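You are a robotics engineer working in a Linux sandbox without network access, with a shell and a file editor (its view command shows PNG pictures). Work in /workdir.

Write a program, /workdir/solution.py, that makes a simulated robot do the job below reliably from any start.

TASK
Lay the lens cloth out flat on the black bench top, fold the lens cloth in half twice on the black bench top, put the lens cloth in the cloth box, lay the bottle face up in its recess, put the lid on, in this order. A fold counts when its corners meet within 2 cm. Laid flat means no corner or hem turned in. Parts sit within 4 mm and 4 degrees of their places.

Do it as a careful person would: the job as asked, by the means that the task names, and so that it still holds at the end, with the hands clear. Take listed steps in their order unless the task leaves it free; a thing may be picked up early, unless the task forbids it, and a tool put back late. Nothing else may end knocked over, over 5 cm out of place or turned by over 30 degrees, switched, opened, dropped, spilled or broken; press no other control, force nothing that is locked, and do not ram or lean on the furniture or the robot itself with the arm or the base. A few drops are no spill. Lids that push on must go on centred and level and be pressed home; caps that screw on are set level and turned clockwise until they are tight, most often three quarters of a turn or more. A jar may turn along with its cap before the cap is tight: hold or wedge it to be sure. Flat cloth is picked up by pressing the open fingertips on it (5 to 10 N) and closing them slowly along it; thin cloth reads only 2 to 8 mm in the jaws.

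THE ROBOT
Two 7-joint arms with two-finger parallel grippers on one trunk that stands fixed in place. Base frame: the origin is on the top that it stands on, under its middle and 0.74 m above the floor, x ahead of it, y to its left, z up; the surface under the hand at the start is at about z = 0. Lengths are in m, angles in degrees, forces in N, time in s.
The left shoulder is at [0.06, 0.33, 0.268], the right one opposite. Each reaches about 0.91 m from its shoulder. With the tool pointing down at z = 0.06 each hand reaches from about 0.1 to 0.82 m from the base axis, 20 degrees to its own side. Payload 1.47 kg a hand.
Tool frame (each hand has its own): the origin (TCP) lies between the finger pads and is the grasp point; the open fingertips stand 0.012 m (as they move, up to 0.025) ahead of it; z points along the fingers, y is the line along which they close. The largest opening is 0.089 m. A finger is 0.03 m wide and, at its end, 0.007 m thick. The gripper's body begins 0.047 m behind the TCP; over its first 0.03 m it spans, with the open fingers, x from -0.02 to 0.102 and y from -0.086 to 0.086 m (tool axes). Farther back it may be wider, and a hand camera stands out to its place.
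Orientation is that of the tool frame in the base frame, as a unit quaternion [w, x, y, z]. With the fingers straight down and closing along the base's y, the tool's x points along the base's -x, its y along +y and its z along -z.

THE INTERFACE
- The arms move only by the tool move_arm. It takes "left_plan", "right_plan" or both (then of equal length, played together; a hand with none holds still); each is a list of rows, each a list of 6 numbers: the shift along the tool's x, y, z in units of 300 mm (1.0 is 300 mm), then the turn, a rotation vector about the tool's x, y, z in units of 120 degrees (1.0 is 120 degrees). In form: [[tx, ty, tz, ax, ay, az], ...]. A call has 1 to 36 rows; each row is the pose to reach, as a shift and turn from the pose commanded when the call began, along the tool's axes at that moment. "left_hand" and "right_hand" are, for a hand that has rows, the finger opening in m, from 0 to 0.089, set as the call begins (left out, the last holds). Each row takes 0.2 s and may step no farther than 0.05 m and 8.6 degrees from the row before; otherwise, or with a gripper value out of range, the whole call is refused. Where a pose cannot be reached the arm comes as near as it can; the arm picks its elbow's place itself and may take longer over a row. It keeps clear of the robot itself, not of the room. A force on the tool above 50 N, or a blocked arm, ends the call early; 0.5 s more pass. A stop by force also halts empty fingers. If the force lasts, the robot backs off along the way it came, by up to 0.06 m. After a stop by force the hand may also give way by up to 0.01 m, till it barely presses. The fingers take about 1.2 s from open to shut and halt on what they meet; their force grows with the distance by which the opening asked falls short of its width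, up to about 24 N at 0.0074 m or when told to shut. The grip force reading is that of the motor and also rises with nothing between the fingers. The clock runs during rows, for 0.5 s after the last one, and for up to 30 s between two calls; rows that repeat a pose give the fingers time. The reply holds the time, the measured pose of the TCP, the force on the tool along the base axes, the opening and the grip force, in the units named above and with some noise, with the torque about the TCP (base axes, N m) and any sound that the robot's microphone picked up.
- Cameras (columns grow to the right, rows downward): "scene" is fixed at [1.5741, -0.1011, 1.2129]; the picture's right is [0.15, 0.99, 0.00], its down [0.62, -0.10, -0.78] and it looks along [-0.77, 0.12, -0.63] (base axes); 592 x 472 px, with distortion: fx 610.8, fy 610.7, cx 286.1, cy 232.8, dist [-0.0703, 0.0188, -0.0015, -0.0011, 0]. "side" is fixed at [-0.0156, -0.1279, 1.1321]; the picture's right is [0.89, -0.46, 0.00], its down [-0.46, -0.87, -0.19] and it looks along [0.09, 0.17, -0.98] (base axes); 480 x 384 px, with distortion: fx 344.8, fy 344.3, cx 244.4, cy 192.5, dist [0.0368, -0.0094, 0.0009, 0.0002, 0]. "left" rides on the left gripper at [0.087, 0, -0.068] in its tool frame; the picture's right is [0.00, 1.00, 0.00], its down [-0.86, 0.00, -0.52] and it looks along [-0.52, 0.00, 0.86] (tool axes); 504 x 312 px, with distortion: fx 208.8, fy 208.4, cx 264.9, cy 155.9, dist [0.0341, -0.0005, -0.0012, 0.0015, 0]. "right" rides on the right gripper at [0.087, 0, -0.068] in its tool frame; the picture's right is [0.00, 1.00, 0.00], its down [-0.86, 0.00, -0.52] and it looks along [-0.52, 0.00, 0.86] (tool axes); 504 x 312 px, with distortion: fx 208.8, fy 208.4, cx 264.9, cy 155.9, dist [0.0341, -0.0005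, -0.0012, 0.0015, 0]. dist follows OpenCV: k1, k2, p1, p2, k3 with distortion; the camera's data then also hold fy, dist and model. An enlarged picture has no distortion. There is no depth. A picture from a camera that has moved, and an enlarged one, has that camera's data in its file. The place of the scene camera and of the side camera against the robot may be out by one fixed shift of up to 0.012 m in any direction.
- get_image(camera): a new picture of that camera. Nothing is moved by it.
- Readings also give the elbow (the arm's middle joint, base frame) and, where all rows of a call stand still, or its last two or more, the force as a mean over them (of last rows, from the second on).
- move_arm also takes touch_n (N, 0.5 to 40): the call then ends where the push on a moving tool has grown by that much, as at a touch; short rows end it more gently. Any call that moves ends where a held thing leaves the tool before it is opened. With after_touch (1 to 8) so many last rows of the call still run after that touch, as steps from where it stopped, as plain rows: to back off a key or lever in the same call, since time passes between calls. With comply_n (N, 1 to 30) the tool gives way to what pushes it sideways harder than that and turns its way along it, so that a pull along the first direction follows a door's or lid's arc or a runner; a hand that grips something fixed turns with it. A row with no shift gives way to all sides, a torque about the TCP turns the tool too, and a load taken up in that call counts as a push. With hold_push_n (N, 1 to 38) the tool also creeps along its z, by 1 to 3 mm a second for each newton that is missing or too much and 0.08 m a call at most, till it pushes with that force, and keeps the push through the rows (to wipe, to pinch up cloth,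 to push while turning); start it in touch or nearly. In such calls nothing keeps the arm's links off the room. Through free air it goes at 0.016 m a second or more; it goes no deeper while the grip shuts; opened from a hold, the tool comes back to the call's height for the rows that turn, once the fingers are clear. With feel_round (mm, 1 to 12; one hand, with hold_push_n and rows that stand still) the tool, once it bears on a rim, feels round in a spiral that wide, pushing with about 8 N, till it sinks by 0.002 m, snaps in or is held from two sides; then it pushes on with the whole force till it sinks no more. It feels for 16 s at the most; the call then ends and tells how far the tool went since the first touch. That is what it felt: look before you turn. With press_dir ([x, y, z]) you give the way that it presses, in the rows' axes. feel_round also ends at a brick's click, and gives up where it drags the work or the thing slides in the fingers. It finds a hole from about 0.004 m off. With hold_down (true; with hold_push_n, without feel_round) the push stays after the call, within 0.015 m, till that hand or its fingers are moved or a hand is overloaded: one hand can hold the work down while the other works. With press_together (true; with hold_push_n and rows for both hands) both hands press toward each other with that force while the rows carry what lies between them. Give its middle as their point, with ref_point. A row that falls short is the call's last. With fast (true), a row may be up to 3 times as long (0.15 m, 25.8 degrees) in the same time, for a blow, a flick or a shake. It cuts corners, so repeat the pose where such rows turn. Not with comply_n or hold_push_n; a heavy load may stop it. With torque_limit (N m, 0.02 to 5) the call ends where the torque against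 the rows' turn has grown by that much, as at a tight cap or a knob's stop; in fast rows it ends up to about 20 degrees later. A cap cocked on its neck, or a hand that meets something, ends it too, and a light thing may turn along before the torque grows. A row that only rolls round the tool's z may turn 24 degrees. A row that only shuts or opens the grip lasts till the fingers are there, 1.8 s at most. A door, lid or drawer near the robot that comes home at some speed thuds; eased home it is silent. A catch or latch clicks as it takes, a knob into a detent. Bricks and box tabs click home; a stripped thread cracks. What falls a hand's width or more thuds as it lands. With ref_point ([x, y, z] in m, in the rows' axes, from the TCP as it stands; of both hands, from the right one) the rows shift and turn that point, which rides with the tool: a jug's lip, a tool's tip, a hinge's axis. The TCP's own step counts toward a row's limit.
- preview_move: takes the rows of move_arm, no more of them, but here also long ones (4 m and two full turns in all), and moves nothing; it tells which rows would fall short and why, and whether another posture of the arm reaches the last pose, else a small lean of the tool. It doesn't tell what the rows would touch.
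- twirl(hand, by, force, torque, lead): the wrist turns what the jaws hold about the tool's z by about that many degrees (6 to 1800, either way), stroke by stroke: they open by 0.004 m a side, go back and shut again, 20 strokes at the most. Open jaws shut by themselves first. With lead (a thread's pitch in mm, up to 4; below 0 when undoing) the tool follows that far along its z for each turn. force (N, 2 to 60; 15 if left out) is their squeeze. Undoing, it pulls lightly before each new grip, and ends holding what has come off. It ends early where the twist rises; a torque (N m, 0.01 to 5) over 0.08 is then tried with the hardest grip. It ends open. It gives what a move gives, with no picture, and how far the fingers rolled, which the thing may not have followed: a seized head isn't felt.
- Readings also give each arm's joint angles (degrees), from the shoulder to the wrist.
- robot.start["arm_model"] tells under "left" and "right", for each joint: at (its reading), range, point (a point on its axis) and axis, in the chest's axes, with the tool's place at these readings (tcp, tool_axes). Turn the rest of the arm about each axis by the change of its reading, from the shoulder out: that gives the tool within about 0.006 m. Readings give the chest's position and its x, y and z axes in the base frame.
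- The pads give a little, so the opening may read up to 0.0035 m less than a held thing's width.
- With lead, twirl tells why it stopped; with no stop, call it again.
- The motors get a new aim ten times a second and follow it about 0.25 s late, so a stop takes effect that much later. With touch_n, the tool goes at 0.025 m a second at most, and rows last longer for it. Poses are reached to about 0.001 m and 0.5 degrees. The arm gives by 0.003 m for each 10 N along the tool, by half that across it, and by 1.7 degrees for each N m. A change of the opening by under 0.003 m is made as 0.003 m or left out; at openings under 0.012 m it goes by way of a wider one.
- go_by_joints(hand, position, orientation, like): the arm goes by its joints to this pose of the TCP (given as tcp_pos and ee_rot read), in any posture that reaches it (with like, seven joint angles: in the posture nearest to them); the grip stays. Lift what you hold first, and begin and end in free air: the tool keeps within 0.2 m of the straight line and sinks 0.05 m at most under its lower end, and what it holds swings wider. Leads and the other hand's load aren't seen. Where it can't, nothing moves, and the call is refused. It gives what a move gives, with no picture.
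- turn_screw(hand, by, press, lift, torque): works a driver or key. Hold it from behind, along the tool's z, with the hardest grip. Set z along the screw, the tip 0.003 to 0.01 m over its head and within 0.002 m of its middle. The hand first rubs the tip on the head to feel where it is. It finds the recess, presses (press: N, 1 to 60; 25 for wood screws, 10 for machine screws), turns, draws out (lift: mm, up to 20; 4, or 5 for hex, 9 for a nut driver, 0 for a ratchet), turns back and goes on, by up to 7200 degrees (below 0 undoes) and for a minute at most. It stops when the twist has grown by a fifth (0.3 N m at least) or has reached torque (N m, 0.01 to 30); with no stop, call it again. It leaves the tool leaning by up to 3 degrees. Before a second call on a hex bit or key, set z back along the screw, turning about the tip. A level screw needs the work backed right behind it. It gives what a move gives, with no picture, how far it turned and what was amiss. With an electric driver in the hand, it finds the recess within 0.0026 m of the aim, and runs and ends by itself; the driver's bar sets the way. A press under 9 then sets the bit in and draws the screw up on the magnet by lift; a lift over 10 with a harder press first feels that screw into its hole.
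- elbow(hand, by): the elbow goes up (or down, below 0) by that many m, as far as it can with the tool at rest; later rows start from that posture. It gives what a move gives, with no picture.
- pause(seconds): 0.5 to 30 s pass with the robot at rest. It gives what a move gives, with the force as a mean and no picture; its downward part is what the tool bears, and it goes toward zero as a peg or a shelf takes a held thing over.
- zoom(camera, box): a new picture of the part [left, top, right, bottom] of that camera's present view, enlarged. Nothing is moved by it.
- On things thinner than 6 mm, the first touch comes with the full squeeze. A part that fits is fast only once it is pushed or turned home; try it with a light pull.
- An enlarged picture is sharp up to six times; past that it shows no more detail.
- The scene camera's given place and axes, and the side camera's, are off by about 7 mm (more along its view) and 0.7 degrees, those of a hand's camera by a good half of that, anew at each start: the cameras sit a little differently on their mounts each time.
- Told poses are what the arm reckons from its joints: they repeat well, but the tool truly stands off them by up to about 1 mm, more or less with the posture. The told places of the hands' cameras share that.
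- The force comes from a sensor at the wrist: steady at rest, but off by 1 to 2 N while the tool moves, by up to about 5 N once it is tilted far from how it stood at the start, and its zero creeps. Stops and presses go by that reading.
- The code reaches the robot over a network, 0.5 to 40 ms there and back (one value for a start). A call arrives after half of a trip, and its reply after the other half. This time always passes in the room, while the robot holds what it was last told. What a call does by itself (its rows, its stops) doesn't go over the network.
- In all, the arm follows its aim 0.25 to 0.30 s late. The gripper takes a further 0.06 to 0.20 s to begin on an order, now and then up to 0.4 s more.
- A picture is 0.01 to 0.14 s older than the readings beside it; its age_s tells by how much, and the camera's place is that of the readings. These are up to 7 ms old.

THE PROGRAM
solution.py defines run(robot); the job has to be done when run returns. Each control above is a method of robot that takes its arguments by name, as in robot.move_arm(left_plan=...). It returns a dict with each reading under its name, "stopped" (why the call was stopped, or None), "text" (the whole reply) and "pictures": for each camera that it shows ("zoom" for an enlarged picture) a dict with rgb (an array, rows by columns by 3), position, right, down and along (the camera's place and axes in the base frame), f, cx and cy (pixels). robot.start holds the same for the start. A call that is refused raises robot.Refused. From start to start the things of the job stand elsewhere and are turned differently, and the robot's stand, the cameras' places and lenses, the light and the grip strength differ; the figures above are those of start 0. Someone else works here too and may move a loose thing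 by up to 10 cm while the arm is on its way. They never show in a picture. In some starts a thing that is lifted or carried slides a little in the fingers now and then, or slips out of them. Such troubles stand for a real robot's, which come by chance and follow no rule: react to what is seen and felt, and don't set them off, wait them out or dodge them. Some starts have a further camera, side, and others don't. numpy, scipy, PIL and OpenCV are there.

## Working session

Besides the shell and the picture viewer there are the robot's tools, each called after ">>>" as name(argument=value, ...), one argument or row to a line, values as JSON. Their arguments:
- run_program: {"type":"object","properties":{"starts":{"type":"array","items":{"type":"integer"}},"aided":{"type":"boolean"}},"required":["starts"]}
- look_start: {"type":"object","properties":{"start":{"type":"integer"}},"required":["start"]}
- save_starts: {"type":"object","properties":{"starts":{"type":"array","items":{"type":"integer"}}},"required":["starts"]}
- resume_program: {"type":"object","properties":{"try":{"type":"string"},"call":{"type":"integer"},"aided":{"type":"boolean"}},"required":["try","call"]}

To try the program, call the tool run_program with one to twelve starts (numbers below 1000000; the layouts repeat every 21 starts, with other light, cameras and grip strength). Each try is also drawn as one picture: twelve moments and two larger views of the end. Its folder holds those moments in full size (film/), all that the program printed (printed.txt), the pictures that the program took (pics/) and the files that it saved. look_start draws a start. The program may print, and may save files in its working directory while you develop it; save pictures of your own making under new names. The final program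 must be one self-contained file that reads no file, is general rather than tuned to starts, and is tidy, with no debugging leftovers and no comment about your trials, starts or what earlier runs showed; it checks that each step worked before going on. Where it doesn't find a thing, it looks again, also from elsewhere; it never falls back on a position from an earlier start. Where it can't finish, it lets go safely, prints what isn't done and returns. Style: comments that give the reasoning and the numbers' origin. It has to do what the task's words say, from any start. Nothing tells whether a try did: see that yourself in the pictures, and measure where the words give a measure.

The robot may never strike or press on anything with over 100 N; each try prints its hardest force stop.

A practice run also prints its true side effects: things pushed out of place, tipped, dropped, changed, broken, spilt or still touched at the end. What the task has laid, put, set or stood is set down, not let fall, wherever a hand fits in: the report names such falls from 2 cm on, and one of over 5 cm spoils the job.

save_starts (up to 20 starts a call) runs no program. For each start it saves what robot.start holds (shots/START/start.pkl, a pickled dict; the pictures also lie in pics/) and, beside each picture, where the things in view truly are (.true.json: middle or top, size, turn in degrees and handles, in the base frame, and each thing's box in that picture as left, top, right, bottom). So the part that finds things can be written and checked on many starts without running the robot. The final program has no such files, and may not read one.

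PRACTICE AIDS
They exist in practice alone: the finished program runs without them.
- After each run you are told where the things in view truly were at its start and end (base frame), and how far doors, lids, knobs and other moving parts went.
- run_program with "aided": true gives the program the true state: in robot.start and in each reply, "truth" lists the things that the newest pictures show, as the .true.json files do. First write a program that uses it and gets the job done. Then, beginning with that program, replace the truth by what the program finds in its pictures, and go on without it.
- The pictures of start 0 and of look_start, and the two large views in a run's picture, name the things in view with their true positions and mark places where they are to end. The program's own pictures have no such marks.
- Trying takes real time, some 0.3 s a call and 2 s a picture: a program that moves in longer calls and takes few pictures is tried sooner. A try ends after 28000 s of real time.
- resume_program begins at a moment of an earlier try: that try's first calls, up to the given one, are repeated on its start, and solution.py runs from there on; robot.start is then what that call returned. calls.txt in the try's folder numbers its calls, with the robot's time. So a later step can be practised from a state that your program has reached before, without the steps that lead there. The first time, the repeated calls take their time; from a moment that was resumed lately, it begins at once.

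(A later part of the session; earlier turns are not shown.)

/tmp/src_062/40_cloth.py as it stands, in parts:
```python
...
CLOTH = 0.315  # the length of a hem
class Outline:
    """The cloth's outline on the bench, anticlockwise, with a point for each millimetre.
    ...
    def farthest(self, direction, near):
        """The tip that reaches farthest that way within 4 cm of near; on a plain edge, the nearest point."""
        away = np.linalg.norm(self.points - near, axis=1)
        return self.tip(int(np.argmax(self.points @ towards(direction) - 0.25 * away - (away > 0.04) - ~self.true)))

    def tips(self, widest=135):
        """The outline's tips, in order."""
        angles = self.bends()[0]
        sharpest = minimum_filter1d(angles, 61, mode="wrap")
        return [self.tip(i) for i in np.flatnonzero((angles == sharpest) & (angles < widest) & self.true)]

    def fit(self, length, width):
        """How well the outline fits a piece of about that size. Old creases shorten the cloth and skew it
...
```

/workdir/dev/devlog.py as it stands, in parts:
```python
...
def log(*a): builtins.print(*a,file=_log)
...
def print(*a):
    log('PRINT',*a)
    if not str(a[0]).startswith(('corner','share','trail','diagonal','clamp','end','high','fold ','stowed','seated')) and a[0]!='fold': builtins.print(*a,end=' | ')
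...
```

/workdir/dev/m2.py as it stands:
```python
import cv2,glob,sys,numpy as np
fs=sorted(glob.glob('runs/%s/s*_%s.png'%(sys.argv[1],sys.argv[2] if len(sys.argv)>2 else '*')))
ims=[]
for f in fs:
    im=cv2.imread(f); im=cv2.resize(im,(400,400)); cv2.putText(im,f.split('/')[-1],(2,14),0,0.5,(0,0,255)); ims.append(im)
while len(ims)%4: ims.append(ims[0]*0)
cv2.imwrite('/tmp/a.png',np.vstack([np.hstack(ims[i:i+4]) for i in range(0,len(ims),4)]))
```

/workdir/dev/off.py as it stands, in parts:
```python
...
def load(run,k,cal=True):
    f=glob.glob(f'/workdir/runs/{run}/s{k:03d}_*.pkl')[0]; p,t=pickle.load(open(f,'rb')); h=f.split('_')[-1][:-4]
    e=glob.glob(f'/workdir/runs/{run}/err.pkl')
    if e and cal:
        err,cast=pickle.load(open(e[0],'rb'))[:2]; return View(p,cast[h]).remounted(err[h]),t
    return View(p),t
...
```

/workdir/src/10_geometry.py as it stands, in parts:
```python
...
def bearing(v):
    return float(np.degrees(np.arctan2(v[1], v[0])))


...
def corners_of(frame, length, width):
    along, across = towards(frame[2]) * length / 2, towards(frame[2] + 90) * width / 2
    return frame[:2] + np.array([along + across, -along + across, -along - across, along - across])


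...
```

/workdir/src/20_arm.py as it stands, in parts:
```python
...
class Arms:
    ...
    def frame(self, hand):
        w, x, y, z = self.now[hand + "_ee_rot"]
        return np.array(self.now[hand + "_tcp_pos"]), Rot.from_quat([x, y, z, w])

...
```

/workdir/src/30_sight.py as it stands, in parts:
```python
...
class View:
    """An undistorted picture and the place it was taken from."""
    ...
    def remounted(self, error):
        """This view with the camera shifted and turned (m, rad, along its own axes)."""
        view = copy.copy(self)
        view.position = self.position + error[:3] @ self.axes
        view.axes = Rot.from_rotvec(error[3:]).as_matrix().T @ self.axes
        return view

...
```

```bash
cd /workdir && cat dev/t62.py; python3 dev/t62.py 2>&1 | tail -40; ls runs | tail -20
```

```text
import re,glob,numpy as np,ast
R=[]
for d in sorted(glob.glob('runs/06[2-7]_start*')):
    L=open(d+'/log.txt').read().split('\n'); last=None; flat=None
    for i,l in enumerate(L):
        m=re.match(r'   cloth (\[\[.*\]\])',l)
        if m: last=np.array(ast.literal_eval(m.group(1)))*1000
        if l.startswith('BEGIN first_fold'):
            flat=last; W={};P={}; pr=False
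            for x in L[i:i+90]:
                if "_hand': 0.014" in x and 'hold_push' in x: pr=True
                m=re.match(r'     (left|right) \[(.*?)\].* w (\S+) (\S+)',x)
                if m:
                    q=np.array(m.group(2).split(),float)
                    if pr and m.group(1) not in P: P[m.group(1)]=q*1000
                    if 0.19<q[2]<0.2 and m.group(1) not in W: W[m.group(1)]=float(m.group(3))*1000
        if l.startswith('PRINT TRUE miss') and flat is not None:
            mid=flat.mean(0); nm=[('F' if p[0]>mid[0] else 'N')+('L' if p[1]>mid[1] else 'R') for p in flat]
            if len(W)==2 and len(set(nm))==4:
                c={n:flat[k] for k,n in enumerate(nm)}; e={n:last[k] for k,n in enumerate(nm)}
                F=(c['FL']+c['FR'])[:2]/2; N=(c['NL']+c['NR'])[:2]/2; u=(F-N)/np.linalg.norm(F-N); n=np.array([-u[1],u[0]])
                for h,end,M in (('left','F',F),('right','N',N)):
                    R.append((end,(P[h][:2]-M)@n,W[h],e[end+'L'][1]-e[end+'R'][1],np.linalg.norm(c[end+'L'][:2]-c[end+'R'][:2]),d[5:],'A' if nm.index(end+'L')%2 else 'B'))
            flat=None
for end in 'FN':
    print(end)
    for r in sorted([r for r in R if r[0]==end],key=lambda r:r[1]): print('  off %5.1f w %.1f top longer by %4.0f  hem %3.0f %s L=%s'%r[1:])
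  off   2.0 w 2.4 top longer by    4  hem 315 063_start71 L=A
  off   2.0 w 2.5 top longer by    7  hem 315 067_start102 L=B
  off   2.0 w 2.5 top longer by    5  hem 313 066_start92 L=B
  off   2.3 w 2.8 top longer by    2  hem 312 065_start88 L=B
  off   2.5 w 2.8 top longer by    5  hem 307 066_start101 L=B
  off   2.6 w 2.9 top longer by   -1  hem 312 062_start62 L=B
  off   2.7 w 2.7 top longer by    5  hem 314 066_start91 L=A
  off   2.9 w 2.6 top longer by    6  hem 309 066_start100 L=B
  off   2.9 w 2.4 top longer by    7  hem 304 063_start67 L=B
  off   2.9 w 2.8 top longer by    4  hem 315 062_start55 L=B
  off   3.0 w 2.9 top longer by    7  hem 310 062_start60 L=A
  off   3.1 w 2.9 top longer by    5  hem 316 067_start113 L=B
  off   3.3 w 2.4 top longer by    8  hem 315 063_start72 L=B
  off   3.4 w 2.8 top longer by   -1  hem 301 066_start98 L=B
  off   3.6 w 2.5 top longer by    7  hem 314 062_start61 L=B
  off   4.0 w 2.3 top longer by    5  hem 311 066_start90 L=B
  off   4.0 w 2.4 top longer by    4  hem 314 065_start85 L=A
  off   4.1 w 2.9 top longer by    6  hem 307 063_start75 L=B
  off   4.2 w 2.4 top longer by    9  hem 313 063_start73 L=B
  off   4.3 w 2.3 top longer by    1  hem 313 067_start103 L=A
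  off   4.4 w 2.4 top longer by    3  hem 312 063_start69 L=B
  off   4.5 w 2.4 top longer by    9  hem 313 066_start95 L=B
  off   4.5 w 2.7 top longer by    3  hem 316 065_start80 L=B
  off   4.7 w 2.2 top longer by   -3  hem 307 063_start76 L=B
  off   4.7 w 2.9 top longer by    5  hem 316 065_start79 L=B
  off   4.9 w 2.7 top longer by    7  hem 313 063_start73 L=A
  off   5.3 w 7.2 top longer by  -18  hem 309 066_start93 L=B
  off   5.3 w 2.4 top longer by    5  hem 315 067_start109 L=A
  off   5.4 w 2.4 top longer by    3  hem 311 063_start67 L=B
  off   5.6 w 2.9 top longer by    2  hem 313 066_start99 L=B
  off   6.3 w 2.9 top longer by    5  hem 307 065_start84 L=A
  off   6.3 w 2.9 top longer by    4  hem 313 066_start96 L=A
  off   6.4 w 2.4 top longer by    2  hem 316 067_start106 L=A
  off   6.9 w 2.3 top longer by    2  hem 308 063_start66 L=A
  off   7.0 w 2.4 top longer by    4  hem 317 063_start70 L=A
  off   7.4 w 2.9 top longer by   14  hem 309 063_start75 L=B
  off   7.7 w 2.6 top longer by    2  hem 317 067_start111 L=B
  off   7.7 w 2.7 top longer by   -2  hem 310 065_start89 L=A
  off   8.1 w 2.6 top longer by    3  hem 314 067_start112 L=B
  off   9.6 w 2.9 top longer by    5  hem 302 067_start108 L=A
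066_start94
066_start95
066_start96
066_start97
066_start98
066_start99
067_start102
067_start103
067_start104
067_start105
067_start106
067_start107
067_start108
067_start109
067_start110
067_start111
067_start112
067_start113
068_start111
069_start111
```

```bash
cd /workdir && python3 dev/t62.py 2>&1 | head -62; cat runs/069_start111/printed.txt | tail -20; ls runs/069_start111 runs/069_start111/pics
```

```text
F
  off  -7.1 w 2.3 top longer by   21  hem 298 063_start66 L=B
  off  -6.0 w 2.3 top longer by   10  hem 305 062_start60 L=B
  off  -4.5 w 2.9 top longer by   15  hem 302 063_start71 L=B
  off  -4.3 w 2.4 top longer by   11  hem 303 065_start85 L=B
  off  -3.4 w 2.9 top longer by    6  hem 308 062_start60 L=B
  off  -2.9 w 2.3 top longer by    6  hem 309 062_start57 L=A
  off  -2.0 w 2.9 top longer by    6  hem 299 063_start70 L=B
  off  -1.0 w 2.4 top longer by    3  hem 304 066_start96 L=B
  off  -0.8 w 2.3 top longer by    5  hem 310 066_start91 L=B
  off  -0.7 w 2.9 top longer by    1  hem 306 062_start65 L=B
  off  -0.4 w 2.4 top longer by    4  hem 309 066_start95 L=A
  off  -0.4 w 2.8 top longer by    5  hem 308 062_start58 L=A
  off   0.0 w 2.8 top longer by    8  hem 302 066_start101 L=A
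  off   0.2 w 2.9 top longer by    5  hem 308 065_start82 L=A
  off   0.5 w 2.7 top longer by    5  hem 312 067_start103 L=B
  off   0.7 w 2.4 top longer by    4  hem 301 062_start63 L=A
  off   0.7 w 2.9 top longer by    2  hem 309 065_start84 L=B
  off   0.8 w 2.4 top longer by   21  hem 297 062_start54 L=A
  off   0.9 w 2.9 top longer by    2  hem 305 062_start62 L=A
  off   1.1 w 2.8 top longer by    3  hem 304 063_start68 L=A
  off   1.3 w 2.4 top longer by   10  hem 306 067_start109 L=B
  off   1.6 w 2.3 top longer by    8  hem 304 067_start105 L=A
  off   1.7 w 2.0 top longer by   26  hem 311 066_start93 L=A
  off   1.7 w 2.7 top longer by   22  hem 305 065_start89 L=B
  off   1.9 w 2.2 top longer by    4  hem 304 062_start64 L=A
  off   1.9 w 2.9 top longer by    3  hem 309 067_start108 L=B
  off   2.2 w 2.7 top longer by    1  hem 304 063_start73 L=B
  off   2.6 w 2.3 top longer by    4  hem 302 065_start79 L=A
  off   2.6 w 2.8 top longer by    6  hem 303 062_start55 L=A
  off   3.2 w 2.7 top longer by   -1  hem 307 067_start106 L=B
  off   3.3 w 2.3 top longer by   10  hem 308 063_start75 L=A
  off   3.4 w 2.7 top longer by   14  hem 298 062_start61 L=A
  off   3.8 w 2.7 top longer by    7  hem 309 066_start90 L=A
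  off   3.8 w 2.2 top longer by   -1  hem 310 063_start76 L=A
  off   3.8 w 2.4 top longer by   34  hem 306 067_start107 L=A
  off   3.9 w 2.1 top longer by    8  hem 303 066_start92 L=A
  off   4.1 w 2.7 top longer by    7  hem 297 065_start80 L=A
  off   4.2 w 2.8 top longer by    0  hem 305 065_start88 L=A
  off   5.1 w 2.9 top longer by    3  hem 310 063_start67 L=A
  off   5.3 w 2.0 top longer by    7  hem 311 067_start112 L=A
  off   5.4 w 2.9 top longer by    7  hem 307 067_start113 L=A
  off   5.5 w 2.9 top longer by    6  hem 307 066_start100 L=A
  off   5.5 w 2.0 top longer by    7  hem 310 066_start98 L=A
  off   5.6 w 2.7 top longer by    2  hem 300 063_start73 L=A
  off   5.7 w 2.4 top longer by    2  hem 303 063_start72 L=A
  off   6.2 w 2.5 top longer by    3  hem 306 067_start102 L=A
  off   6.6 w 2.4 top longer by  -19  hem 307 063_start67 L=A
  off   7.3 w 2.8 top longer by    1  hem 306 063_start69 L=A
  off   7.4 w 2.0 top longer by    0  hem 307 067_start111 L=A
  off   8.0 w 2.7 top longer by  -11  hem 297 065_start81 L=A
  off   8.0 w 2.0 top longer by    3  hem 305 066_start93 L=A
  off   8.9 w 2.9 top longer by   -2  hem 308 066_start99 L=A
  off   9.8 w 2.3 top longer by  -33  hem 301 063_start75 L=A
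N
  off  -3.4 w 2.3 top longer by   16  hem 301 066_start93 L=B
  off  -1.1 w 2.3 top longer by    4  hem 313 062_start57 L=B
  off  -0.8 w 2.7 top longer by   12  hem 301 065_start81 L=B
  off  -0.7 w 2.8 top longer by    4  hem 311 062_start63 L=B
  off  -0.6 w 2.8 top longer by    7  hem 308 062_start58 L=B
  off   0.3 w 2.9 top longer by    2  hem 314 062_start54 L=B
  off   0.5 w 2.4 top longer by   20  hem 308 065_start82 L=B
w 0.03 0.029 0.029 | w 0.014 0.0119 0.0129 | w 0.0 0.0036 0.0026 | w 0.009 0.0079 0.0092 | w 0.0 0.002 0.0026 | fit 0.0081 [9. 3. 1. 3.] [-4.  3.  4. -7.] | f1 #32 [[517, -9, 3], [203, 17, 2], [192, 19, 1], [502, 15, 1]] top 0.028 | runs/069_start111:
calls.txt
err.pkl
film
film.png
log.txt
pics
printed.txt
s004_right.pkl
s004_right.png
s011_left.pkl
s011_left.png
s013_left.pkl
s013_left.png
s015_left.pkl
s015_left.png
s017_left.pkl
s017_left.png
s019_left.pkl
s019_left.png
s021_left.pkl
s021_left.png
s023_left.pkl
s023_left.png
s032_right.pkl
s032_right.png
solution.py

runs/069_start111/pics:
370_left.json
370_left.png
371_right.json
371_right.png
373_zoom.json
373_zoom.png
380_zoom.json
380_zoom.png
382_zoom.json
382_zoom.png
384_zoom.json
384_zoom.png
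387_zoom.json
387_zoom.png
389_zoom.json
389_zoom.png
391_zoom.json
391_zoom.png
393_zoom.json
393_zoom.png
402_zoom.json
402_zoom.png
```

```bash
cd /workdir && cat > dev/t63.py <<'E'
import re,glob,numpy as np,ast
for d in sorted(glob.glob('runs/06[2-7]_start*')):
    L=open(d+'/log.txt').read().split('\n')
    for i,l in enumerate(L):
        if l.startswith('BEGIN first_fold'):
            seq=[]; cur=None; miss=None
            for x in L[i:i+160]:
                m=re.match(r'\[#\d+ .*move_arm (.*)',x)
                if m: cur=ast.literal_eval(m.group(1))
                m=re.match(r'     left \[(.*?)\].* w (\S+) (\S+)',x)
                if m and cur and cur.get('left_hand') in (0.014,0.0,0.009) and len(seq)<6 and float(m.group(1).split()[2])<0.03 and float(m.group(1).split()[1])>-0.5 and not(seq and cur.get('left_hand')==0.014 ): seq.append('%s:%.1f/%.0f'%(cur['left_hand'],float(m.group(2))*1000,float(m.group(3))))
                if x.startswith('PRINT TRUE miss'): miss=x.split()[-1]; break
            print(d[5:],miss,*seq)
E
python3 dev/t63.py | sort -k2; python3 dev/m2.py runs/069_start111
```

```text
067_start106 0.005 0.014:13.2/0 0.0:2.7/9 0.009:9.2/0 0.0:2.7/8
065_start79 0.005 0.014:13.9/0 0.0:2.9/10 0.009:9.6/0 0.0:2.3/10
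065_start88 0.007 0.014:11.6/0 0.0:3.2/4 0.009:10.0/0 0.0:2.8/8
067_start103 0.007 0.014:12.2/1 0.0:3.0/4 0.009:9.1/0 0.0:2.7/13
066_start96 0.007 0.014:12.8/1 0.0:2.4/28
062_start57 0.007 0.014:12.9/1 0.0:2.3/28
063_start67 0.007 0.014:13.2/1 0.0:2.9/12
066_start100 0.008 0.014:11.5/1 0.0:2.9/7 0.009:9.6/0 0.0:2.9/10
066_start99 0.008 0.014:11.5/2 0.0:2.9/5 0.009:9.1/0 0.0:2.9/12
065_start80 0.008 0.014:12.3/1 0.0:3.9/3 0.009:8.7/0 0.0:2.7/11
063_start72 0.008 0.014:13.5/0 0.0:2.7/7 0.009:9.6/0 0.0:2.4/28
067_start108 0.009 0.014:11.5/0 0.0:3.2/4 0.009:9.7/0 0.0:2.9/11
066_start92 0.009 0.014:11.6/0 0.0:2.5/5 0.009:8.0/0 0.0:2.1/16
066_start90 0.009 0.014:12.4/0 0.0:2.7/8 0.009:9.7/0 0.0:2.7/10
062_start63 0.009 0.014:12.7/0 0.0:2.4/25
062_start55 0.009 0.014:12.7/1 0.0:2.8/9 0.009:9.7/0 0.0:2.8/10
063_start69 0.009 0.014:13.2/1 0.0:2.8/5 0.009:9.6/0 0.0:2.8/8
063_start73 0.009 0.014:14.0/1 0.0:2.7/10 0.009:9.2/0 0.0:2.7/11
063_start70 0.009 0.014:14.1/1 0.0:2.9/8 0.009:9.7/0 0.0:2.9/10
062_start58 0.010 0.014:10.4/0 0.0:2.8/5 0.009:9.5/0 0.0:2.8/9
066_start95 0.010 0.014:12.4/0 0.0:2.8/10 0.009:9.2/0 0.0:2.4/13
066_start91 0.010 0.014:12.5/0 0.0:2.3/28
067_start105 0.010 0.014:12.7/0 0.0:4.8/4 0.009:9.2/0 0.0:2.3/28
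067_start113 0.010 0.014:12.7/1 0.0:2.9/6 0.009:9.6/0 0.0:2.9/7
062_start64 0.010 0.014:13.7/1 0.0:3.3/5 0.009:8.1/0 0.0:2.2/16
066_start101 0.010 0.014:13.7/1 0.0:3.9/4 0.009:9.2/0 0.0:2.8/12
065_start84 0.011 0.014:11.2/1 0.0:2.9/7 0.009:9.6/0 0.0:2.9/10
063_start73 0.011 0.014:13.6/1 0.0:2.7/6 0.009:9.6/0 0.0:2.7/9
067_start109 0.012 0.014:12.5/1 0.0:4.5/4 0.009:9.1/0 0.0:2.4/28
063_start68 0.012 0.014:13.6/1 0.0:3.7/5 0.009:9.2/0 0.0:2.8/11
062_start60 0.012 0.014:14.0/1 0.0:2.3/28
067_start102 0.013 0.014:12.1/0 0.0:2.5/25
062_start60 0.013 0.014:13.5/0 0.0:2.9/8 0.009:9.6/0 0.0:2.9/11
067_start112 0.014 0.014:12.9/0 0.0:2.0/28
063_start76 0.015 0.014:11.8/1 0.0:3.0/6 0.009:9.6/0 0.0:2.2/21
062_start65 0.015 0.014:14.4/1 0.0:2.9/8 0.009:9.6/0 0.0:2.9/10
063_start75 0.016 0.014:10.9/1 0.0:3.1/3 0.009:8.1/0 0.0:2.3/18
063_start71 0.016 0.014:11.5/1 0.0:2.9/5 0.009:10.1/0 0.0:2.9/8
066_start98 0.017 0.014:14.0/1 0.0:2.0/5 0.009:9.6/0 0.0:2.0/9
062_start62 0.017 0.014:14.1/0 0.0:4.0/4 0.009:9.1/0 0.0:2.9/11
063_start67 0.020 0.014:14.4/1 0.0:2.4/7 0.009:9.2/0 0.0:2.4/12
062_start61 0.021 0.014:12.5/0 0.0:4.7/4 0.009:9.2/0 0.0:2.7/10
062_start54 0.022 0.014:12.0/0 0.0:3.6/3 0.009:8.9/0 0.0:2.4/14
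065_start81 0.024 0.014:12.0/1 0.0:3.2/6 0.009:9.5/0 0.0:2.7/8
065_start85 0.025 0.014:13.6/0 0.0:3.7/6 0.009:8.5/0 0.0:2.4/14
063_start66 0.025 0.014:14.4/1 0.0:2.9/4 0.009:9.5/0 0.0:2.3/23
065_start89 0.026 0.014:13.6/1 0.0:2.7/5 0.009:9.5/0 0.0:2.7/9
065_start82 0.027 0.014:14.1/0 0.0:2.9/6 0.009:9.7/0 0.0:2.9/8
066_start93 0.028 0.014:14.0/0 0.0:2.3/7 0.009:7.9/0 0.0:2.0/15
066_start93 0.028 0.014:14.0/2 0.0:2.3/9 0.009:8.8/0 0.0:2.0/14
067_start111 0.030 0.014:11.2/1 0.0:2.6/4 0.009:8.3/0 0.0:2.0/12
063_start75 0.034 0.014:12.7/1 0.0:2.3/28
067_start107 0.035 0.014:11.7/0 0.0:3.5/5 0.009:7.9/0 0.0:2.4/18Traceback (most recent call last):
  File "/workdir/dev/m2.py", line 7, in <module>
    cv2.imwrite('/tmp/a.png',np.vstack([np.hstack(ims[i:i+4]) for i in range(0,len(ims),4)]))
                             ~~~~~~~~~^^^^^^^^^^^^^^^^^^^^^^^^^^^^^^^^^^^^^^^^^^^^^^^^^^^^^^
    return _nx.concatenate(arrs, 0, dtype=dtype, casting=casting)
           ~~~~~~~~~~~~~~~^^^^^^^^^^^^^^^^^^^^^^^^^^^^^^^^^^^^^^^
ValueError: need at least one array to concatenate
```

```bash
cd /workdir && cat dev/m2.py; python3 - <<'E'
import cv2,numpy as np,glob
fs=sorted(glob.glob('runs/069_start111/s0*.png'))
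ims=[cv2.resize(cv2.imread(f),(480,400)) for f in fs]
while len(ims)%3: ims.append(ims[0]*0)
cv2.imwrite('/tmp/a.png',np.vstack([np.hstack(ims[i:i+3]) for i in range(0,len(ims),3)]))
print(fs)
E
grep -n "" runs/069_start111/log.txt | sed -n 1,90p | cut -c1-220
```

```text
import cv2,glob,sys,numpy as np
fs=sorted(glob.glob('runs/%s/s*_%s.png'%(sys.argv[1],sys.argv[2] if len(sys.argv)>2 else '*')))
ims=[]
for f in fs:
    im=cv2.imread(f); im=cv2.resize(im,(400,400)); cv2.putText(im,f.split('/')[-1],(2,14),0,0.5,(0,0,255)); ims.append(im)
while len(ims)%4: ims.append(ims[0]*0)
cv2.imwrite('/tmp/a.png',np.vstack([np.hstack(ims[i:i+4]) for i in range(0,len(ims),4)]))
['runs/069_start111/s004_right.png', 'runs/069_start111/s011_left.png', 'runs/069_start111/s013_left.png', 'runs/069_start111/s015_left.png', 'runs/069_start111/s017_left.png', 'runs/069_start111/s019_left.png', 'runs/069_start111/s021_left.png', 'runs/069_start111/s023_left.png', 'runs/069_start111/s032_right.png']
1:[#1 0s real 1] get_image {'camera': 'left'}
2:[#2 0s real 1] get_image {'camera': 'right'}
3:[#3 538s real 2] go_by_joints {}
4:     right [  0.317  -0.      0.348   0.116 -17.832  -0.363] F [-0.3, 0.7, -0.6] w 0.0888 0.0 j [45, -20, 12, 121, -11, 69, 60]
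5:[#4 538s real 3] zoom {'camera': 'right', 'box': [141, 0, 390, 246]}
6:   cloth [[0.475, -0.169, 0.005], [0.166, -0.154, 0.001], [0.176, 0.163, 0.001], [0.49, 0.138, 0.002]] 1.0 top 0.008
7:[#5 540s real 5] go_by_joints {}
8:     right [ 0.419 -0.45   0.26  -0.    -0.115 -0.115] F [-0.2, 0.4, -0.4] w 0.0888 0.0 j [-15, -18, -2, 130, 0, 68, -17]
9:[#6 543s real 7] go_by_joints {}
10:     right [ 0.188  0.008  0.12  -2.75  -0.003 -0.115] F [-0.5, 0.5, -0.2] w 0.0888 0.0 j [60, -11, 9, 148, 2, 42, 70]
11:[#7 545s real 8] go_by_joints {}
12:     left [ 0.464 -0.005  0.12  -2.864 -0.115  0.003] F [-0.8, -0.3, -0.2] w 0.0396 0.1 j [39, 17, 0, 113, 0, 49, 37]
13:[#8 548s real 10] move_arm {'left_plan': 3, 'right_plan': 3, 'left_hand': 0.04, 'right_hand': 0.04}
14:     left [ 0.462 -0.006  0.04  -2.979 -0.115  0.003] F [-0.8, -0.4, -0.7] w 0.0396 0.1 j [39, 26, 0, 115, 0, 38, 37]
15:     right [ 0.189  0.008  0.04  -2.75  -0.221  0.349] F [-0.5, 0.3, -0.4] w 0.0403 0.0 j [58, 2, 10, 151, -1, 26, 73]
16:[#9 549s real 12] move_arm {'left_plan': 1, 'right_plan': 1, 'touch_n': 4}
17:     left [ 0.463 -0.006  0.026 -2.979 -0.115  0.003] F [-0.4, -0.4, 0.2] w 0.0396 0.5 j [39, 27, 0, 115, 0, 36, 37]
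18:     right [ 0.189  0.008  0.026 -3.322  0.232  0.108] F [-0.8, 0.3, 0.4] w 0.0389 0.1 j [58, 5, 10, 151, -1, 23, 73]
19:   !! ["stopped in row 1 (left hand): the force on the tool changed by as much as was asked; the commanded pose now lies on the row's line, as far along as the tool got"]
20:[#10 550s real 14] move_arm {'left_plan': 3, 'right_plan': 3, 'hold_push_n': 8, 'left_hand': 0.04, 'right_hand': 0.04}
21:     left [ 0.465 -0.007  0.026 -2.864 -0.344  0.009] F [-2.8, 1.4, 9.8] w 0.0403 1.5 j [39, 28, 0, 115, 0, 36, 37]
22:     right [ 0.189  0.009  0.025 -3.322  0.232  0.108] F [-1.2, -1.7, 9.6] w 0.0403 1.8 j [58, 5, 10, 151, -1, 23, 73]
23:[#11 550s real 14] zoom {'camera': 'left', 'box': [148, 83, 381, 312]}
24:   cloth [[0.474, -0.171, 0.005], [0.166, -0.153, 0.001], [0.177, 0.162, 0.001], [0.491, 0.138, 0.001]] 1.0 top 0.008
25:[#12 551s real 16] move_arm {'left_plan': 1, 'right_plan': 1, 'hold_push_n': 8, 'left_hand': 0.03, 'right_hand': 0.03}
26:     left [ 0.465 -0.008  0.026 -2.979 -0.229  0.006] F [-1.0, -0.1, 8.8] w 0.029 2.2 j [39, 28, 0, 115, 0, 36, 37]
27:     right [ 0.189  0.01   0.026 -3.322  0.108 -0.232] F [0.2, -0.2, 9.3] w 0.029 1.8 j [58, 5, 10, 151, -1, 23, 73]
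28:[#13 551s real 17] zoom {'camera': 'left', 'box': [148, 82, 380, 312]}
29:   cloth [[0.473, -0.17, 0.004], [0.165, -0.147, 0.001], [0.179, 0.16, 0.001], [0.492, 0.133, 0.002]] 0.98 top 0.012
30:PRINT w 0.03 0.029 0.029
31:[#14 557s real 26] move_arm {'left_plan': 1, 'right_plan': 1, 'hold_push_n': 8, 'left_hand': 0.014, 'right_hand': 0.014}
32:     left [ 0.465 -0.008  0.027 -2.635  0.117  0.112] F [-1.2, -0.4, 8.0] w 0.0119 0.1 j [38, 28, 0, 115, 0, 36, 37]
33:     right [ 0.19   0.009  0.027 -2.979  0.109 -0.232] F [-0.3, -0.5, 8.1] w 0.0129 0.1 j [58, 5, 10, 151, -1, 23, 73]
34:[#15 557s real 27] zoom {'camera': 'left', 'box': [148, 82, 380, 312]}
35:   cloth [[0.477, -0.158, 0.002], [0.166, -0.139, 0.001], [0.177, 0.151, 0.001], [0.492, 0.124, 0.002]] 0.92 top 0.015
36:PRINT w 0.014 0.0119 0.0129
37:[#16 562s real 38] move_arm {'left_plan': 1, 'right_plan': 1, 'hold_push_n': 8, 'left_hand': 0.0, 'right_hand': 0.0}
38:     left [ 0.464 -0.009  0.026 -2.75   0.12   0.226] F [-1.0, -0.9, 7.7] w 0.0036 2.2 j [38, 28, 1, 115, 0, 36, 37]
39:     right [ 0.19   0.009  0.026 -2.979  0.226 -0.12 ] F [-0.8, -1.9, 8.8] w 0.0026 9.7 j [58, 5, 10, 151, -1, 23, 73]
40:[#17 562s real 39] zoom {'camera': 'left', 'box': [148, 82, 381, 312]}
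41:   cloth [[0.476, -0.155, 0.003], [0.165, -0.133, 0.001], [0.176, 0.148, 0.001], [0.49, 0.123, 0.001]] 0.9 top 0.016
42:PRINT w 0.0 0.0036 0.0026
43:[#18 564s real 42] move_arm {'left_plan': 1, 'right_plan': 1, 'left_hand': 0.009, 'right_hand': 0.009}
44:     left [ 0.465 -0.009  0.027 -2.75   0.12   0.226] F [-0.9, -0.7, 2.2] w 0.0079 0.2 j [38, 28, 1, 115, 0, 36, 37]
45:     right [ 0.19   0.009  0.027 -2.979  0.229 -0.006] F [0.0, 0.2, 1.1] w 0.0092 0.0 j [58, 5, 10, 151, -1, 24, 73]
46:[#19 564s real 42] zoom {'camera': 'left', 'box': [148, 82, 380, 312]}
47:   cloth [[0.476, -0.155, 0.004], [0.167, -0.135, 0.001], [0.176, 0.15, 0.001], [0.488, 0.128, 0.001]] 0.91 top 0.016
48:PRINT w 0.009 0.0079 0.0092
49:[#20 570s real 53] move_arm {'left_plan': 1, 'right_plan': 1, 'left_hand': 0.0, 'right_hand': 0.0}
50:     left [ 0.464 -0.009  0.026 -2.75   0.12   0.226] F [-1.1, -0.7, 1.9] w 0.002 12.4 j [38, 28, 1, 115, 0, 36, 37]
51:     right [ 0.19   0.009  0.027 -2.979  0.229 -0.006] F [-0.1, 0.6, 2.3] w 0.0026 8.7 j [58, 5, 10, 151, -1, 23, 73]
52:[#21 570s real 53] zoom {'camera': 'left', 'box': [148, 82, 380, 312]}
53:   cloth [[0.477, -0.153, 0.002], [0.166, -0.133, 0.001], [0.176, 0.15, 0.001], [0.488, 0.128, 0.001]] 0.91 top 0.016
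54:PRINT w 0.0 0.002 0.0026
55:[#22 570s real 55] move_arm {'left_plan': 1, 'right_plan': 1}
56:     left [ 0.463 -0.006  0.044 -2.75   0.12   0.226] F [-1.1, -0.8, -0.2] w 0.002 11.8 j [38, 25, 1, 115, 0, 38, 37]
57:     right [ 0.189  0.007  0.046 -2.979  0.229 -0.006] F [-0.2, 0.5, 0.0] w 0.0026 8.9 j [58, 1, 11, 151, 0, 27, 72]
58:[#23 570s real 56] zoom {'camera': 'left', 'box': [160, 76, 368, 284]}
59:   cloth [[0.476, -0.147, 0.003], [0.166, -0.129, 0.001], [0.174, 0.148, 0.001], [0.488, 0.127, 0.001]] 0.89 top 0.036
60:[#24 573s real 61] move_arm {'left_plan': 8, 'right_plan': 8}
61:     left [ 0.463 -0.007  0.198 -2.75   0.12   0.226] F [-1.0, -0.7, -0.5] w 0.002 12.4 j [38, 11, 1, 107, 0, 60, 37]
62:     right [ 0.188  0.008  0.198 -2.979  0.226 -0.12 ] F [0.2, 0.7, -0.3] w 0.0026 8.2 j [57, -19, 10, 141, 4, 57, 68]
63:[#25 575s real 65] move_arm {'left_plan': 9, 'right_plan': 9}
64:     left [ 0.483  0.1    0.188  0.115  0.344 -0.343] F [-0.7, -0.5, -0.4] w 0.002 13.0 j [31, 5, -2, 117, 0, 57, 28]
65:     right [ 0.208  0.1    0.188  0.    -0.344  0.344] F [0.3, 0.2, -0.3] w 0.0026 8.4 j [57, 0, 14, 124, 0, 56, 71]
66:[#26 579s real 74] move_arm {'left_plan': 16, 'right_plan': 16}
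67:     left [ 0.483 -0.124  0.035 -0.344 -0.458  0.116] F [-0.8, -0.6, 0.0] w 0.002 12.7 j [44, 42, 2, 89, -2, 48, 48]
68:     right [ 0.208 -0.123  0.033  0.    -0.    -0.115] F [0.4, 0.8, -0.2] w 0.0026 8.5 j [52, -15, 2, 172, 2, 23, 52]
69:[#27 580s real 76] move_arm {'left_plan': 1, 'right_plan': 1, 'left_hand': 0.014, 'right_hand': 0.014}
70:     left [ 0.484 -0.124  0.034 -0.344 -0.343  0.116] F [-0.6, -0.6, -0.1] w 0.0139 0.0 j [44, 42, 2, 89, -2, 48, 48]
71:     right [ 0.208 -0.123  0.033  0.     0.115 -0.115] F [-0.3, 0.6, -0.1] w 0.0135 0.1 j [52, -15, 3, 172, 2, 23, 52]
72:[#28 582s real 79] move_arm {'left_plan': 7, 'right_plan': 7}
73:     left [ 0.482 -0.134  0.14   0.229  0.115 -0.229] F [-0.6, -0.4, -0.6] w 0.0139 0.0 j [45, 35, 3, 82, -2, 62, 49]
74:     right [ 0.208 -0.134  0.139  0.     3.785  5.047] F [-0.5, 0.7, 0.0] w 0.0135 0.1 j [51, -34, 1, 161, 0, 58, 52]
75:[#29 585s real 80] go_by_joints {}
76:     left [ 0.421  0.449  0.26   0.    -0.    -0.115] F [-0.5, -0.4, -0.4] w 0.0139 0.0 j [-15, -18, -2, 130, 0, 68, -17]
77:[#30 586s real 81] go_by_joints {}
78:     right [  0.311  -0.06    0.329   0.    -18.058  -0.   ] F [-0.3, 0.4, -0.2] w 0.0135 0.0 j [40, -31, 12, 133, -8, 66, 53]
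79:[#31 588s real 82] move_arm {'right_plan': 1, 'right_hand': 0.089}
80:     right [  0.31   -0.06    0.328   0.    -18.058  -0.115] F [-0.3, 0.5, 0.0] w 0.0884 0.1 j [40, -31, 12, 133, -8, 66, 53]
81:[#32 588s real 83] zoom {'camera': 'right', 'box': [134, 0, 395, 253]}
82:   cloth [[0.517, -0.009, 0.003], [0.203, 0.017, 0.002], [0.192, 0.019, 0.001], [0.502, 0.015, 0.001]] 0.49 top 0.028
83:PRINT fit 0.0081 [9. 3. 1. 3.] [-4.  3.  4. -7.]
84:PRINT f1 #32 [[517, -9, 3], [203, 17, 2], [192, 19, 1], [502, 15, 1]] top 0.028
```

View /tmp/a.png

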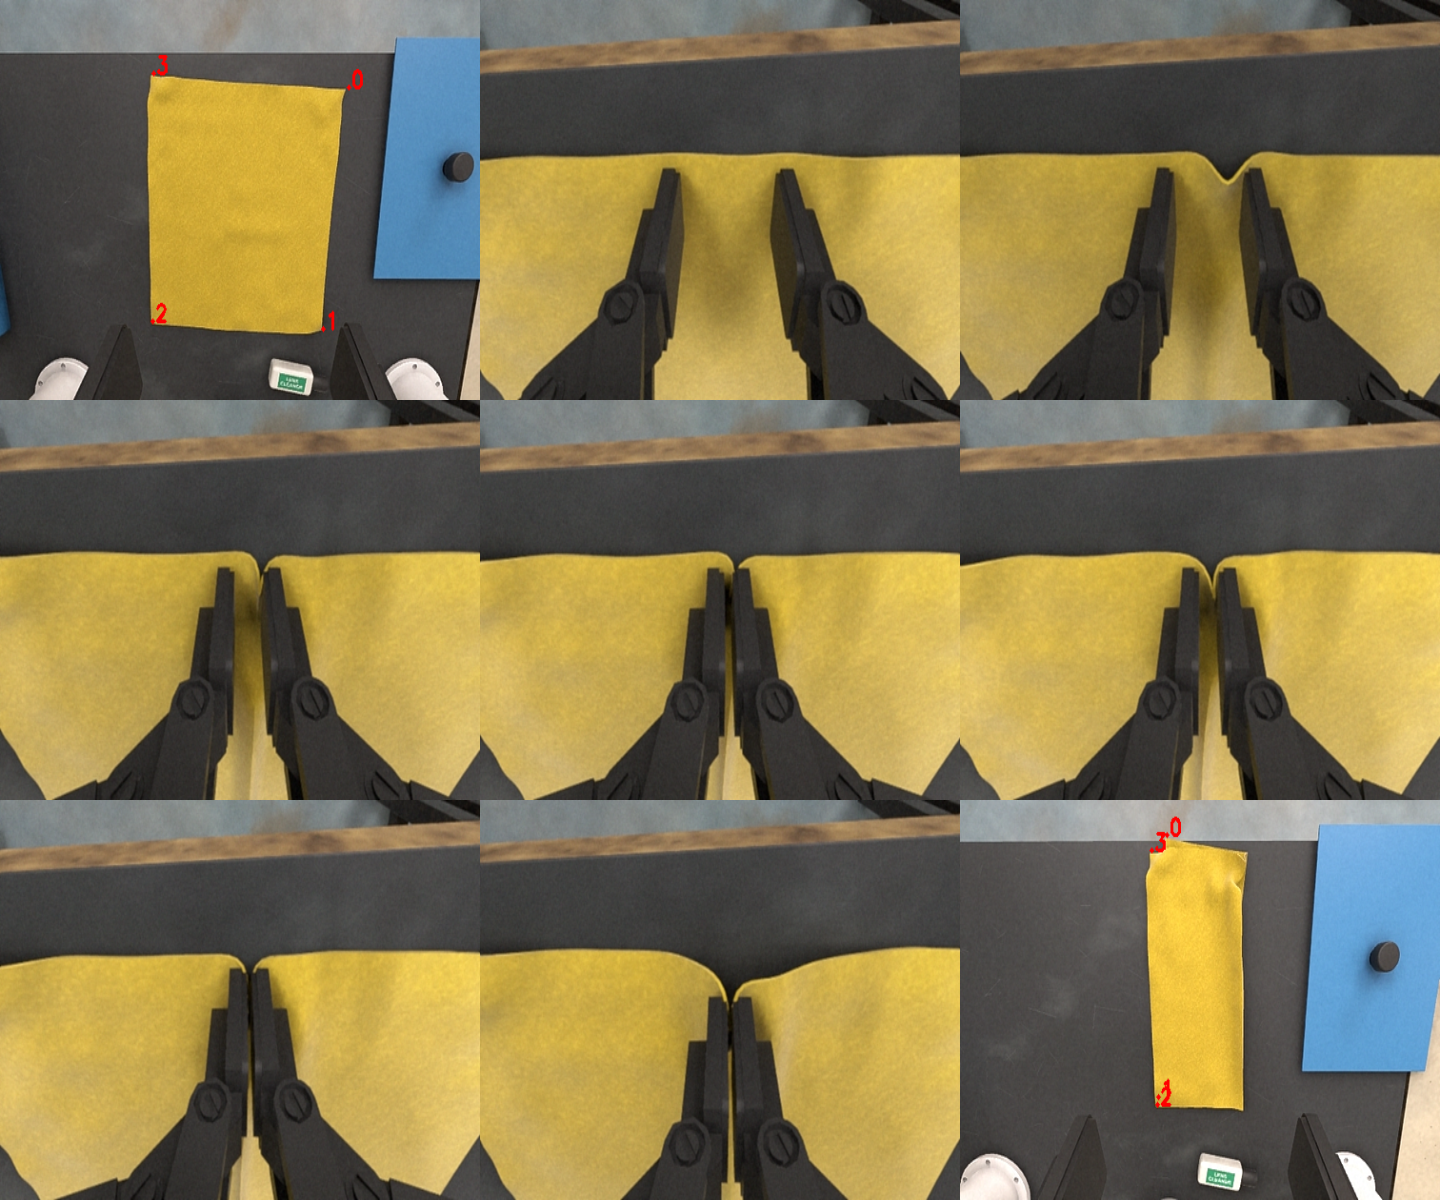

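```bash
cd /workdir && cat dev/off.py | head -40; cat > dev/t64.py <<'E'
import re,glob,numpy as np,ast,pickle,os
exec(''.join(open(f).read() for f in sorted(glob.glob('src/*.py'))))
R=[]
for d in sorted(glob.glob('runs/06[3-7]_start*')):
    if not os.path.exists(d+'/err.pkl'): continue
    e,c,_=pickle.load(open(d+'/err.pkl','rb'))
    L=open(d+'/log.txt').read()
    for m in re.finditer(r'BEGIN first_fold (\d+)',L):
        n=int(m.group(1)); fs=[f for f in sorted(glob.glob(d+'/s*_right.pkl'),key=lambda f:int(re.search(r'/s(\d+)_',f).group(1))) if int(re.search(r'/s(\d+)_',f).group(1))<=n][-5:]
        P=[pickle.load(open(f,'rb')) for f in fs]
        V=[View(p[0],c['right']).remounted(e['right']) for p in P]
        if V[0].position[2]<0.4 or max(v.position[2] for v in V[1:])>0.38: continue
        T=np.array(P[0][1]['lens cloth']['own_corners'])[:,:2]
        o=Outline(V[0]); fit=o.fit(CLOTH,CLOTH); row={}
        for k,corner in enumerate(fit.corners):
            inward=bearing(fit.frame[:2]-corner); oc=Outline(V[k+1])
            os_=(o,oc); tips=[x.farthest(inward+180,corner).xy for x in os_]
            sl=[(t-x.eye[:2])/x.eye[2] for t,x in zip(tips,os_)]; b=sl[0]-sl[1]; h=max(0,(tips[0]-tips[1])@b/max(b@b,0.1))
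            nm=('F' if corner[0]>fit.frame[0] else 'N')+('L' if corner[1]>fit.frame[1] else 'R')
            t=T[np.argmin(np.linalg.norm(T-corner,axis=1))]
            # the side edge 3..6 cm from the corner, in the close view and in the wide one
            def side(x):
                p=x.points[x.true]; dx=(p[:,0]-corner[0])*(-1 if nm[0]=='F' else 1); s=(dx>0.035)&(dx<0.06)&(abs(p[:,1]-corner[1])<0.025)
                return np.median(p[s,1]) if s.sum()>5 else np.nan
            row[nm]=dict(t=t[1],rect=corners_of(fit.frame,CLOTH,CLOTH)[k][1],fit=corner[1],wide=tips[0][1],close=(tips[1]-h*sl[1])[1],raw=tips[1][1],sc=side(oc),sw=side(o))
        out=[]
        for end in 'FN':
            mid=lambda k:(row[end+'L'][k]+row[end+'R'][k])*500
            out+=[mid(k)-mid('t') for k in('rect','fit','wide','close','raw')]+[mid('sw')-mid('sc')]
        R.append(out); print(d[5:],np.round(out,1))
R=np.array(R); np.set_printoptions(precision=1,suppress=True,linewidth=200); print(np.nanmean(R,0)); print(np.nanstd(R,0))
E
python3 dev/t64.py
```

```text
import pickle,numpy as np,glob,json,sys
for f in sorted(glob.glob('/workdir/src/*.py')): exec(open(f).read())
np.set_printoptions(precision=4,suppress=True,linewidth=200)
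def load(run,k,cal=True):
    f=glob.glob(f'/workdir/runs/{run}/s{k:03d}_*.pkl')[0]; p,t=pickle.load(open(f,'rb')); h=f.split('_')[-1][:-4]
    e=glob.glob(f'/workdir/runs/{run}/err.pkl')
    if e and cal:
        err,cast=pickle.load(open(e[0],'rb'))[:2]; return View(p,cast[h]).remounted(err[h]),t
    return View(p),t
def ortho(v,F,a,b,z,res=0.00025,grid=0.01):
    al=np.arange(a[0],a[1],res); ac=np.arange(b[0],b[1],res)
    im=np.ascontiguousarray(np.clip(np.moveaxis(v.sample(np.array(F,float),al,ac,z),0,2),0,255).astype(np.uint8))
    for x in np.arange(np.ceil(a[0]/grid),a[1]/grid-.01):
        r=int(round((x*grid-a[0])/res)); im[r,::6]=(255,0,0); cv2.putText(im,'%d'%(x*grid*1000),(2,r),0,0.35,(255,255,0))
    for y in np.arange(np.ceil(b[0]/grid),b[1]/grid-.01):
        c=int(round((y*grid-b[0])/res)); im[::6,c]=(255,0,0); cv2.putText(im,'%d'%(y*grid*1000),(c,12),0,0.35,(255,255,0))
    return im
063_start66 [-8.3 -5.9 -2.7 -2.2 -2.2  0.3  3.3  1.6 -0.1 -2.  -2.4  2.5]
063_start67 [ 5.5  1.6  1.5  1.5  1.5  0.9 -3.9  0.3  1.5  1.3  1.1 -1.2]
063_start67 [ 4.1  3.3  1.7  1.1  1.1  0.7  1.   1.8  1.3  1.9  1.9 -1.4]
063_start68 [-0.7 -1.9 -1.4 -2.2 -2.4  0.5 -3.  -1.9 -1.3 -3.2 -3.   1.3]
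063_start69 [ 6.3  4.3  2.2  0.7  0.5  0.5 -1.2  0.7  0.7  1.7  1.7 -1.3]
063_start70 [-3.4 -1.5  0.   0.7  0.7  0.7  3.3  1.4  1.1  0.8  0.5  0.2]
063_start71 [-6.4 -6.1 -2.  -2.6 -2.6  0.4 -2.7 -3.3 -3.4 -1.9 -1.9 -1.4]
063_start72 [ 4.4  4.2  1.6  0.9  0.6  0.  -2.1 -1.9 -1.3  0.2  0.2 -0.7]
063_start73 [ 4.1  2.7  1.5 -0.2 -0.4  1.  -1.3 -0.1  0.3 -0.  -0.   0.5]
063_start73 [ 1.1  1.4  0.5 -0.4 -0.5  1.8  0.8  0.7  0.3 -0.6 -0.7  0.8]
063_start75 [ 8.6  8.   2.4  2.6  2.5 -0.1  0.3  2.3  1.9  1.9  1.9  0.7]
063_start75 [ 2.8  0.9  1.5  2.   1.9  0.  -1.1  0.8  2.9  1.5  1.3  0.5]
063_start76 [ 2.3  2.2  1.  -1.1 -1.4  1.9  0.1  0.7 -0.6 -1.6 -2.1 -0.2]
065_start79 [1.1 0.4 1.  0.5 0.5 1.3 1.3 2.3 0.9 0.7 0.7 0.7]
065_start80 [ 2.7  0.7  0.3  1.3  1.2 -0.2  0.1  1.7  0.8  0.8  0.8 -0.6]
065_start81 [ 7.2  6.2  5.6  4.2  4.   1.7 -6.  -5.1 -0.4 -2.3 -2.6 -0.4]
065_start82 [-0.4 -3.  -3.6 -2.1 -2.1 -0.5 -3.6 -1.2 -1.  -2.4 -2.4  1.2]
065_start84 [-1.4  1.2  0.8  0.9  0.9  1.   2.5 -0.3  2.   0.5  0.2  1.3]
065_start85 [-6.4 -4.3 -1.9 -0.3  0.2 -2.4 -1.  -2.9 -2.9 -0.8 -1.  -0.9]
065_start88 [ 2.1  0.5  0.1 -1.4 -1.5  0.2 -2.4 -0.9 -2.3 -1.1 -0.9 -1.7]
065_start89 [-0.3  1.4  3.4  1.9  1.6  0.9  4.5  2.8  2.5  2.1  1.8 -0.7]
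066_start100 [ 3.2  0.2  1.9  0.9  0.6 -1.  -2.   1.2  1.   0.6  0.6  0.5]
066_start101 [ 0.4 -2.6  0.8 -0.1 -0.2  0.5 -1.9  1.2  2.2  0.2  0.2  2.3]
066_start90 [ 2.2  0.7  0.6  0.5  0.4  0.4 -0.5  1.4 -1.4  0.1  0.1 -1.3]
066_start91 [-2.9 -1.2 -1.3 -0.8 -0.8  0.  -2.1 -4.  -3.4 -1.8 -1.8 -0.9]
066_start92 [ 2.1  0.7  0.5 -0.5 -0.8  2.3 -1.8 -0.6 -1.   0.1  0.1 -0.9]
066_start93 [ 1.6  0.8  0.9  0.8  0.8  0.4 -6.9 -6.1 -0.6  1.2  1.2 -1. ]
066_start93 [ 5.6  4.3  1.5  1.2  1.   1.   0.8  2.2  0.5  0.9  0.5 -0.4]
066_start95 [-1.8 -0.4 -2.  -1.7 -1.7  0.2  0.1 -1.3 -0.9 -1.3 -1.4 -0.6]
066_start96 [-3.   0.2 -1.5 -0.7 -0.7 -0.8  1.7 -1.2 -2.  -1.5 -1.3  0.7]
066_start98 [ 4.4  3.1  2.2  1.   0.9  0.4 -1.3  0.9  1.5  1.7  1.7 -0.2]
066_start99 [ 8.   6.3  3.2  1.7  1.5 -0.2  1.2  2.8  1.8  1.   0.9  1.3]
067_start102 [ 5.9  1.9 -1.  -2.  -2.  -0.5 -3.1  0.6 -0.1 -1.6 -1.6  1. ]
067_start103 [-1.3 -2.6 -1.1 -1.6 -1.7  0.2 -0.6  0.8 -0.9 -1.  -1.1 -0.1]
067_start105 [ 0.7 -0.8 -1.1 -1.8 -1.8  0.4 -2.7 -1.3 -1.3 -1.3 -1.4  0.2]
067_start106 [ 1.8  2.9  0.3  0.3  0.2  0.4  1.6  0.6  0.2  1.1  1.3 -1. ]
067_start107 [ 1.9  1.1  1.8  0.1 -0.1 -0.4 -3.1 -2.2 -2.8 -0.1  0.2 -1.3]
067_start108 [ 1.3  2.9  2.1  0.9  0.9  1.7  4.5  2.9  1.2  1.3  1.3 -0.2]
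067_start109 [-1.  -0.2  1.9 -0.3 -0.3  1.7  1.2  0.6 -1.4  0.1  0.1 -1. ]
067_start111 [6.3 5.7 2.2 1.1 1.  1.2 1.9 2.5 1.8 0.5 0.5 0.3]
067_start112 [4.4 3.8 3.6 0.8 0.5 1.7 2.8 3.5 2.3 1.  0.9 0.9]
067_start113 [ 4.   2.3  1.1  1.1  1.1 -0.2 -0.6  0.8  1.2  0.3  0.3  1.3]
[ 1.6  1.1  0.7  0.2  0.1  0.5 -0.5  0.1  0.  -0.  -0.1 -0. ]
[3.8 3.  1.8 1.4 1.4 0.9 2.5 2.2 1.7 1.4 1.4 1. ]
```

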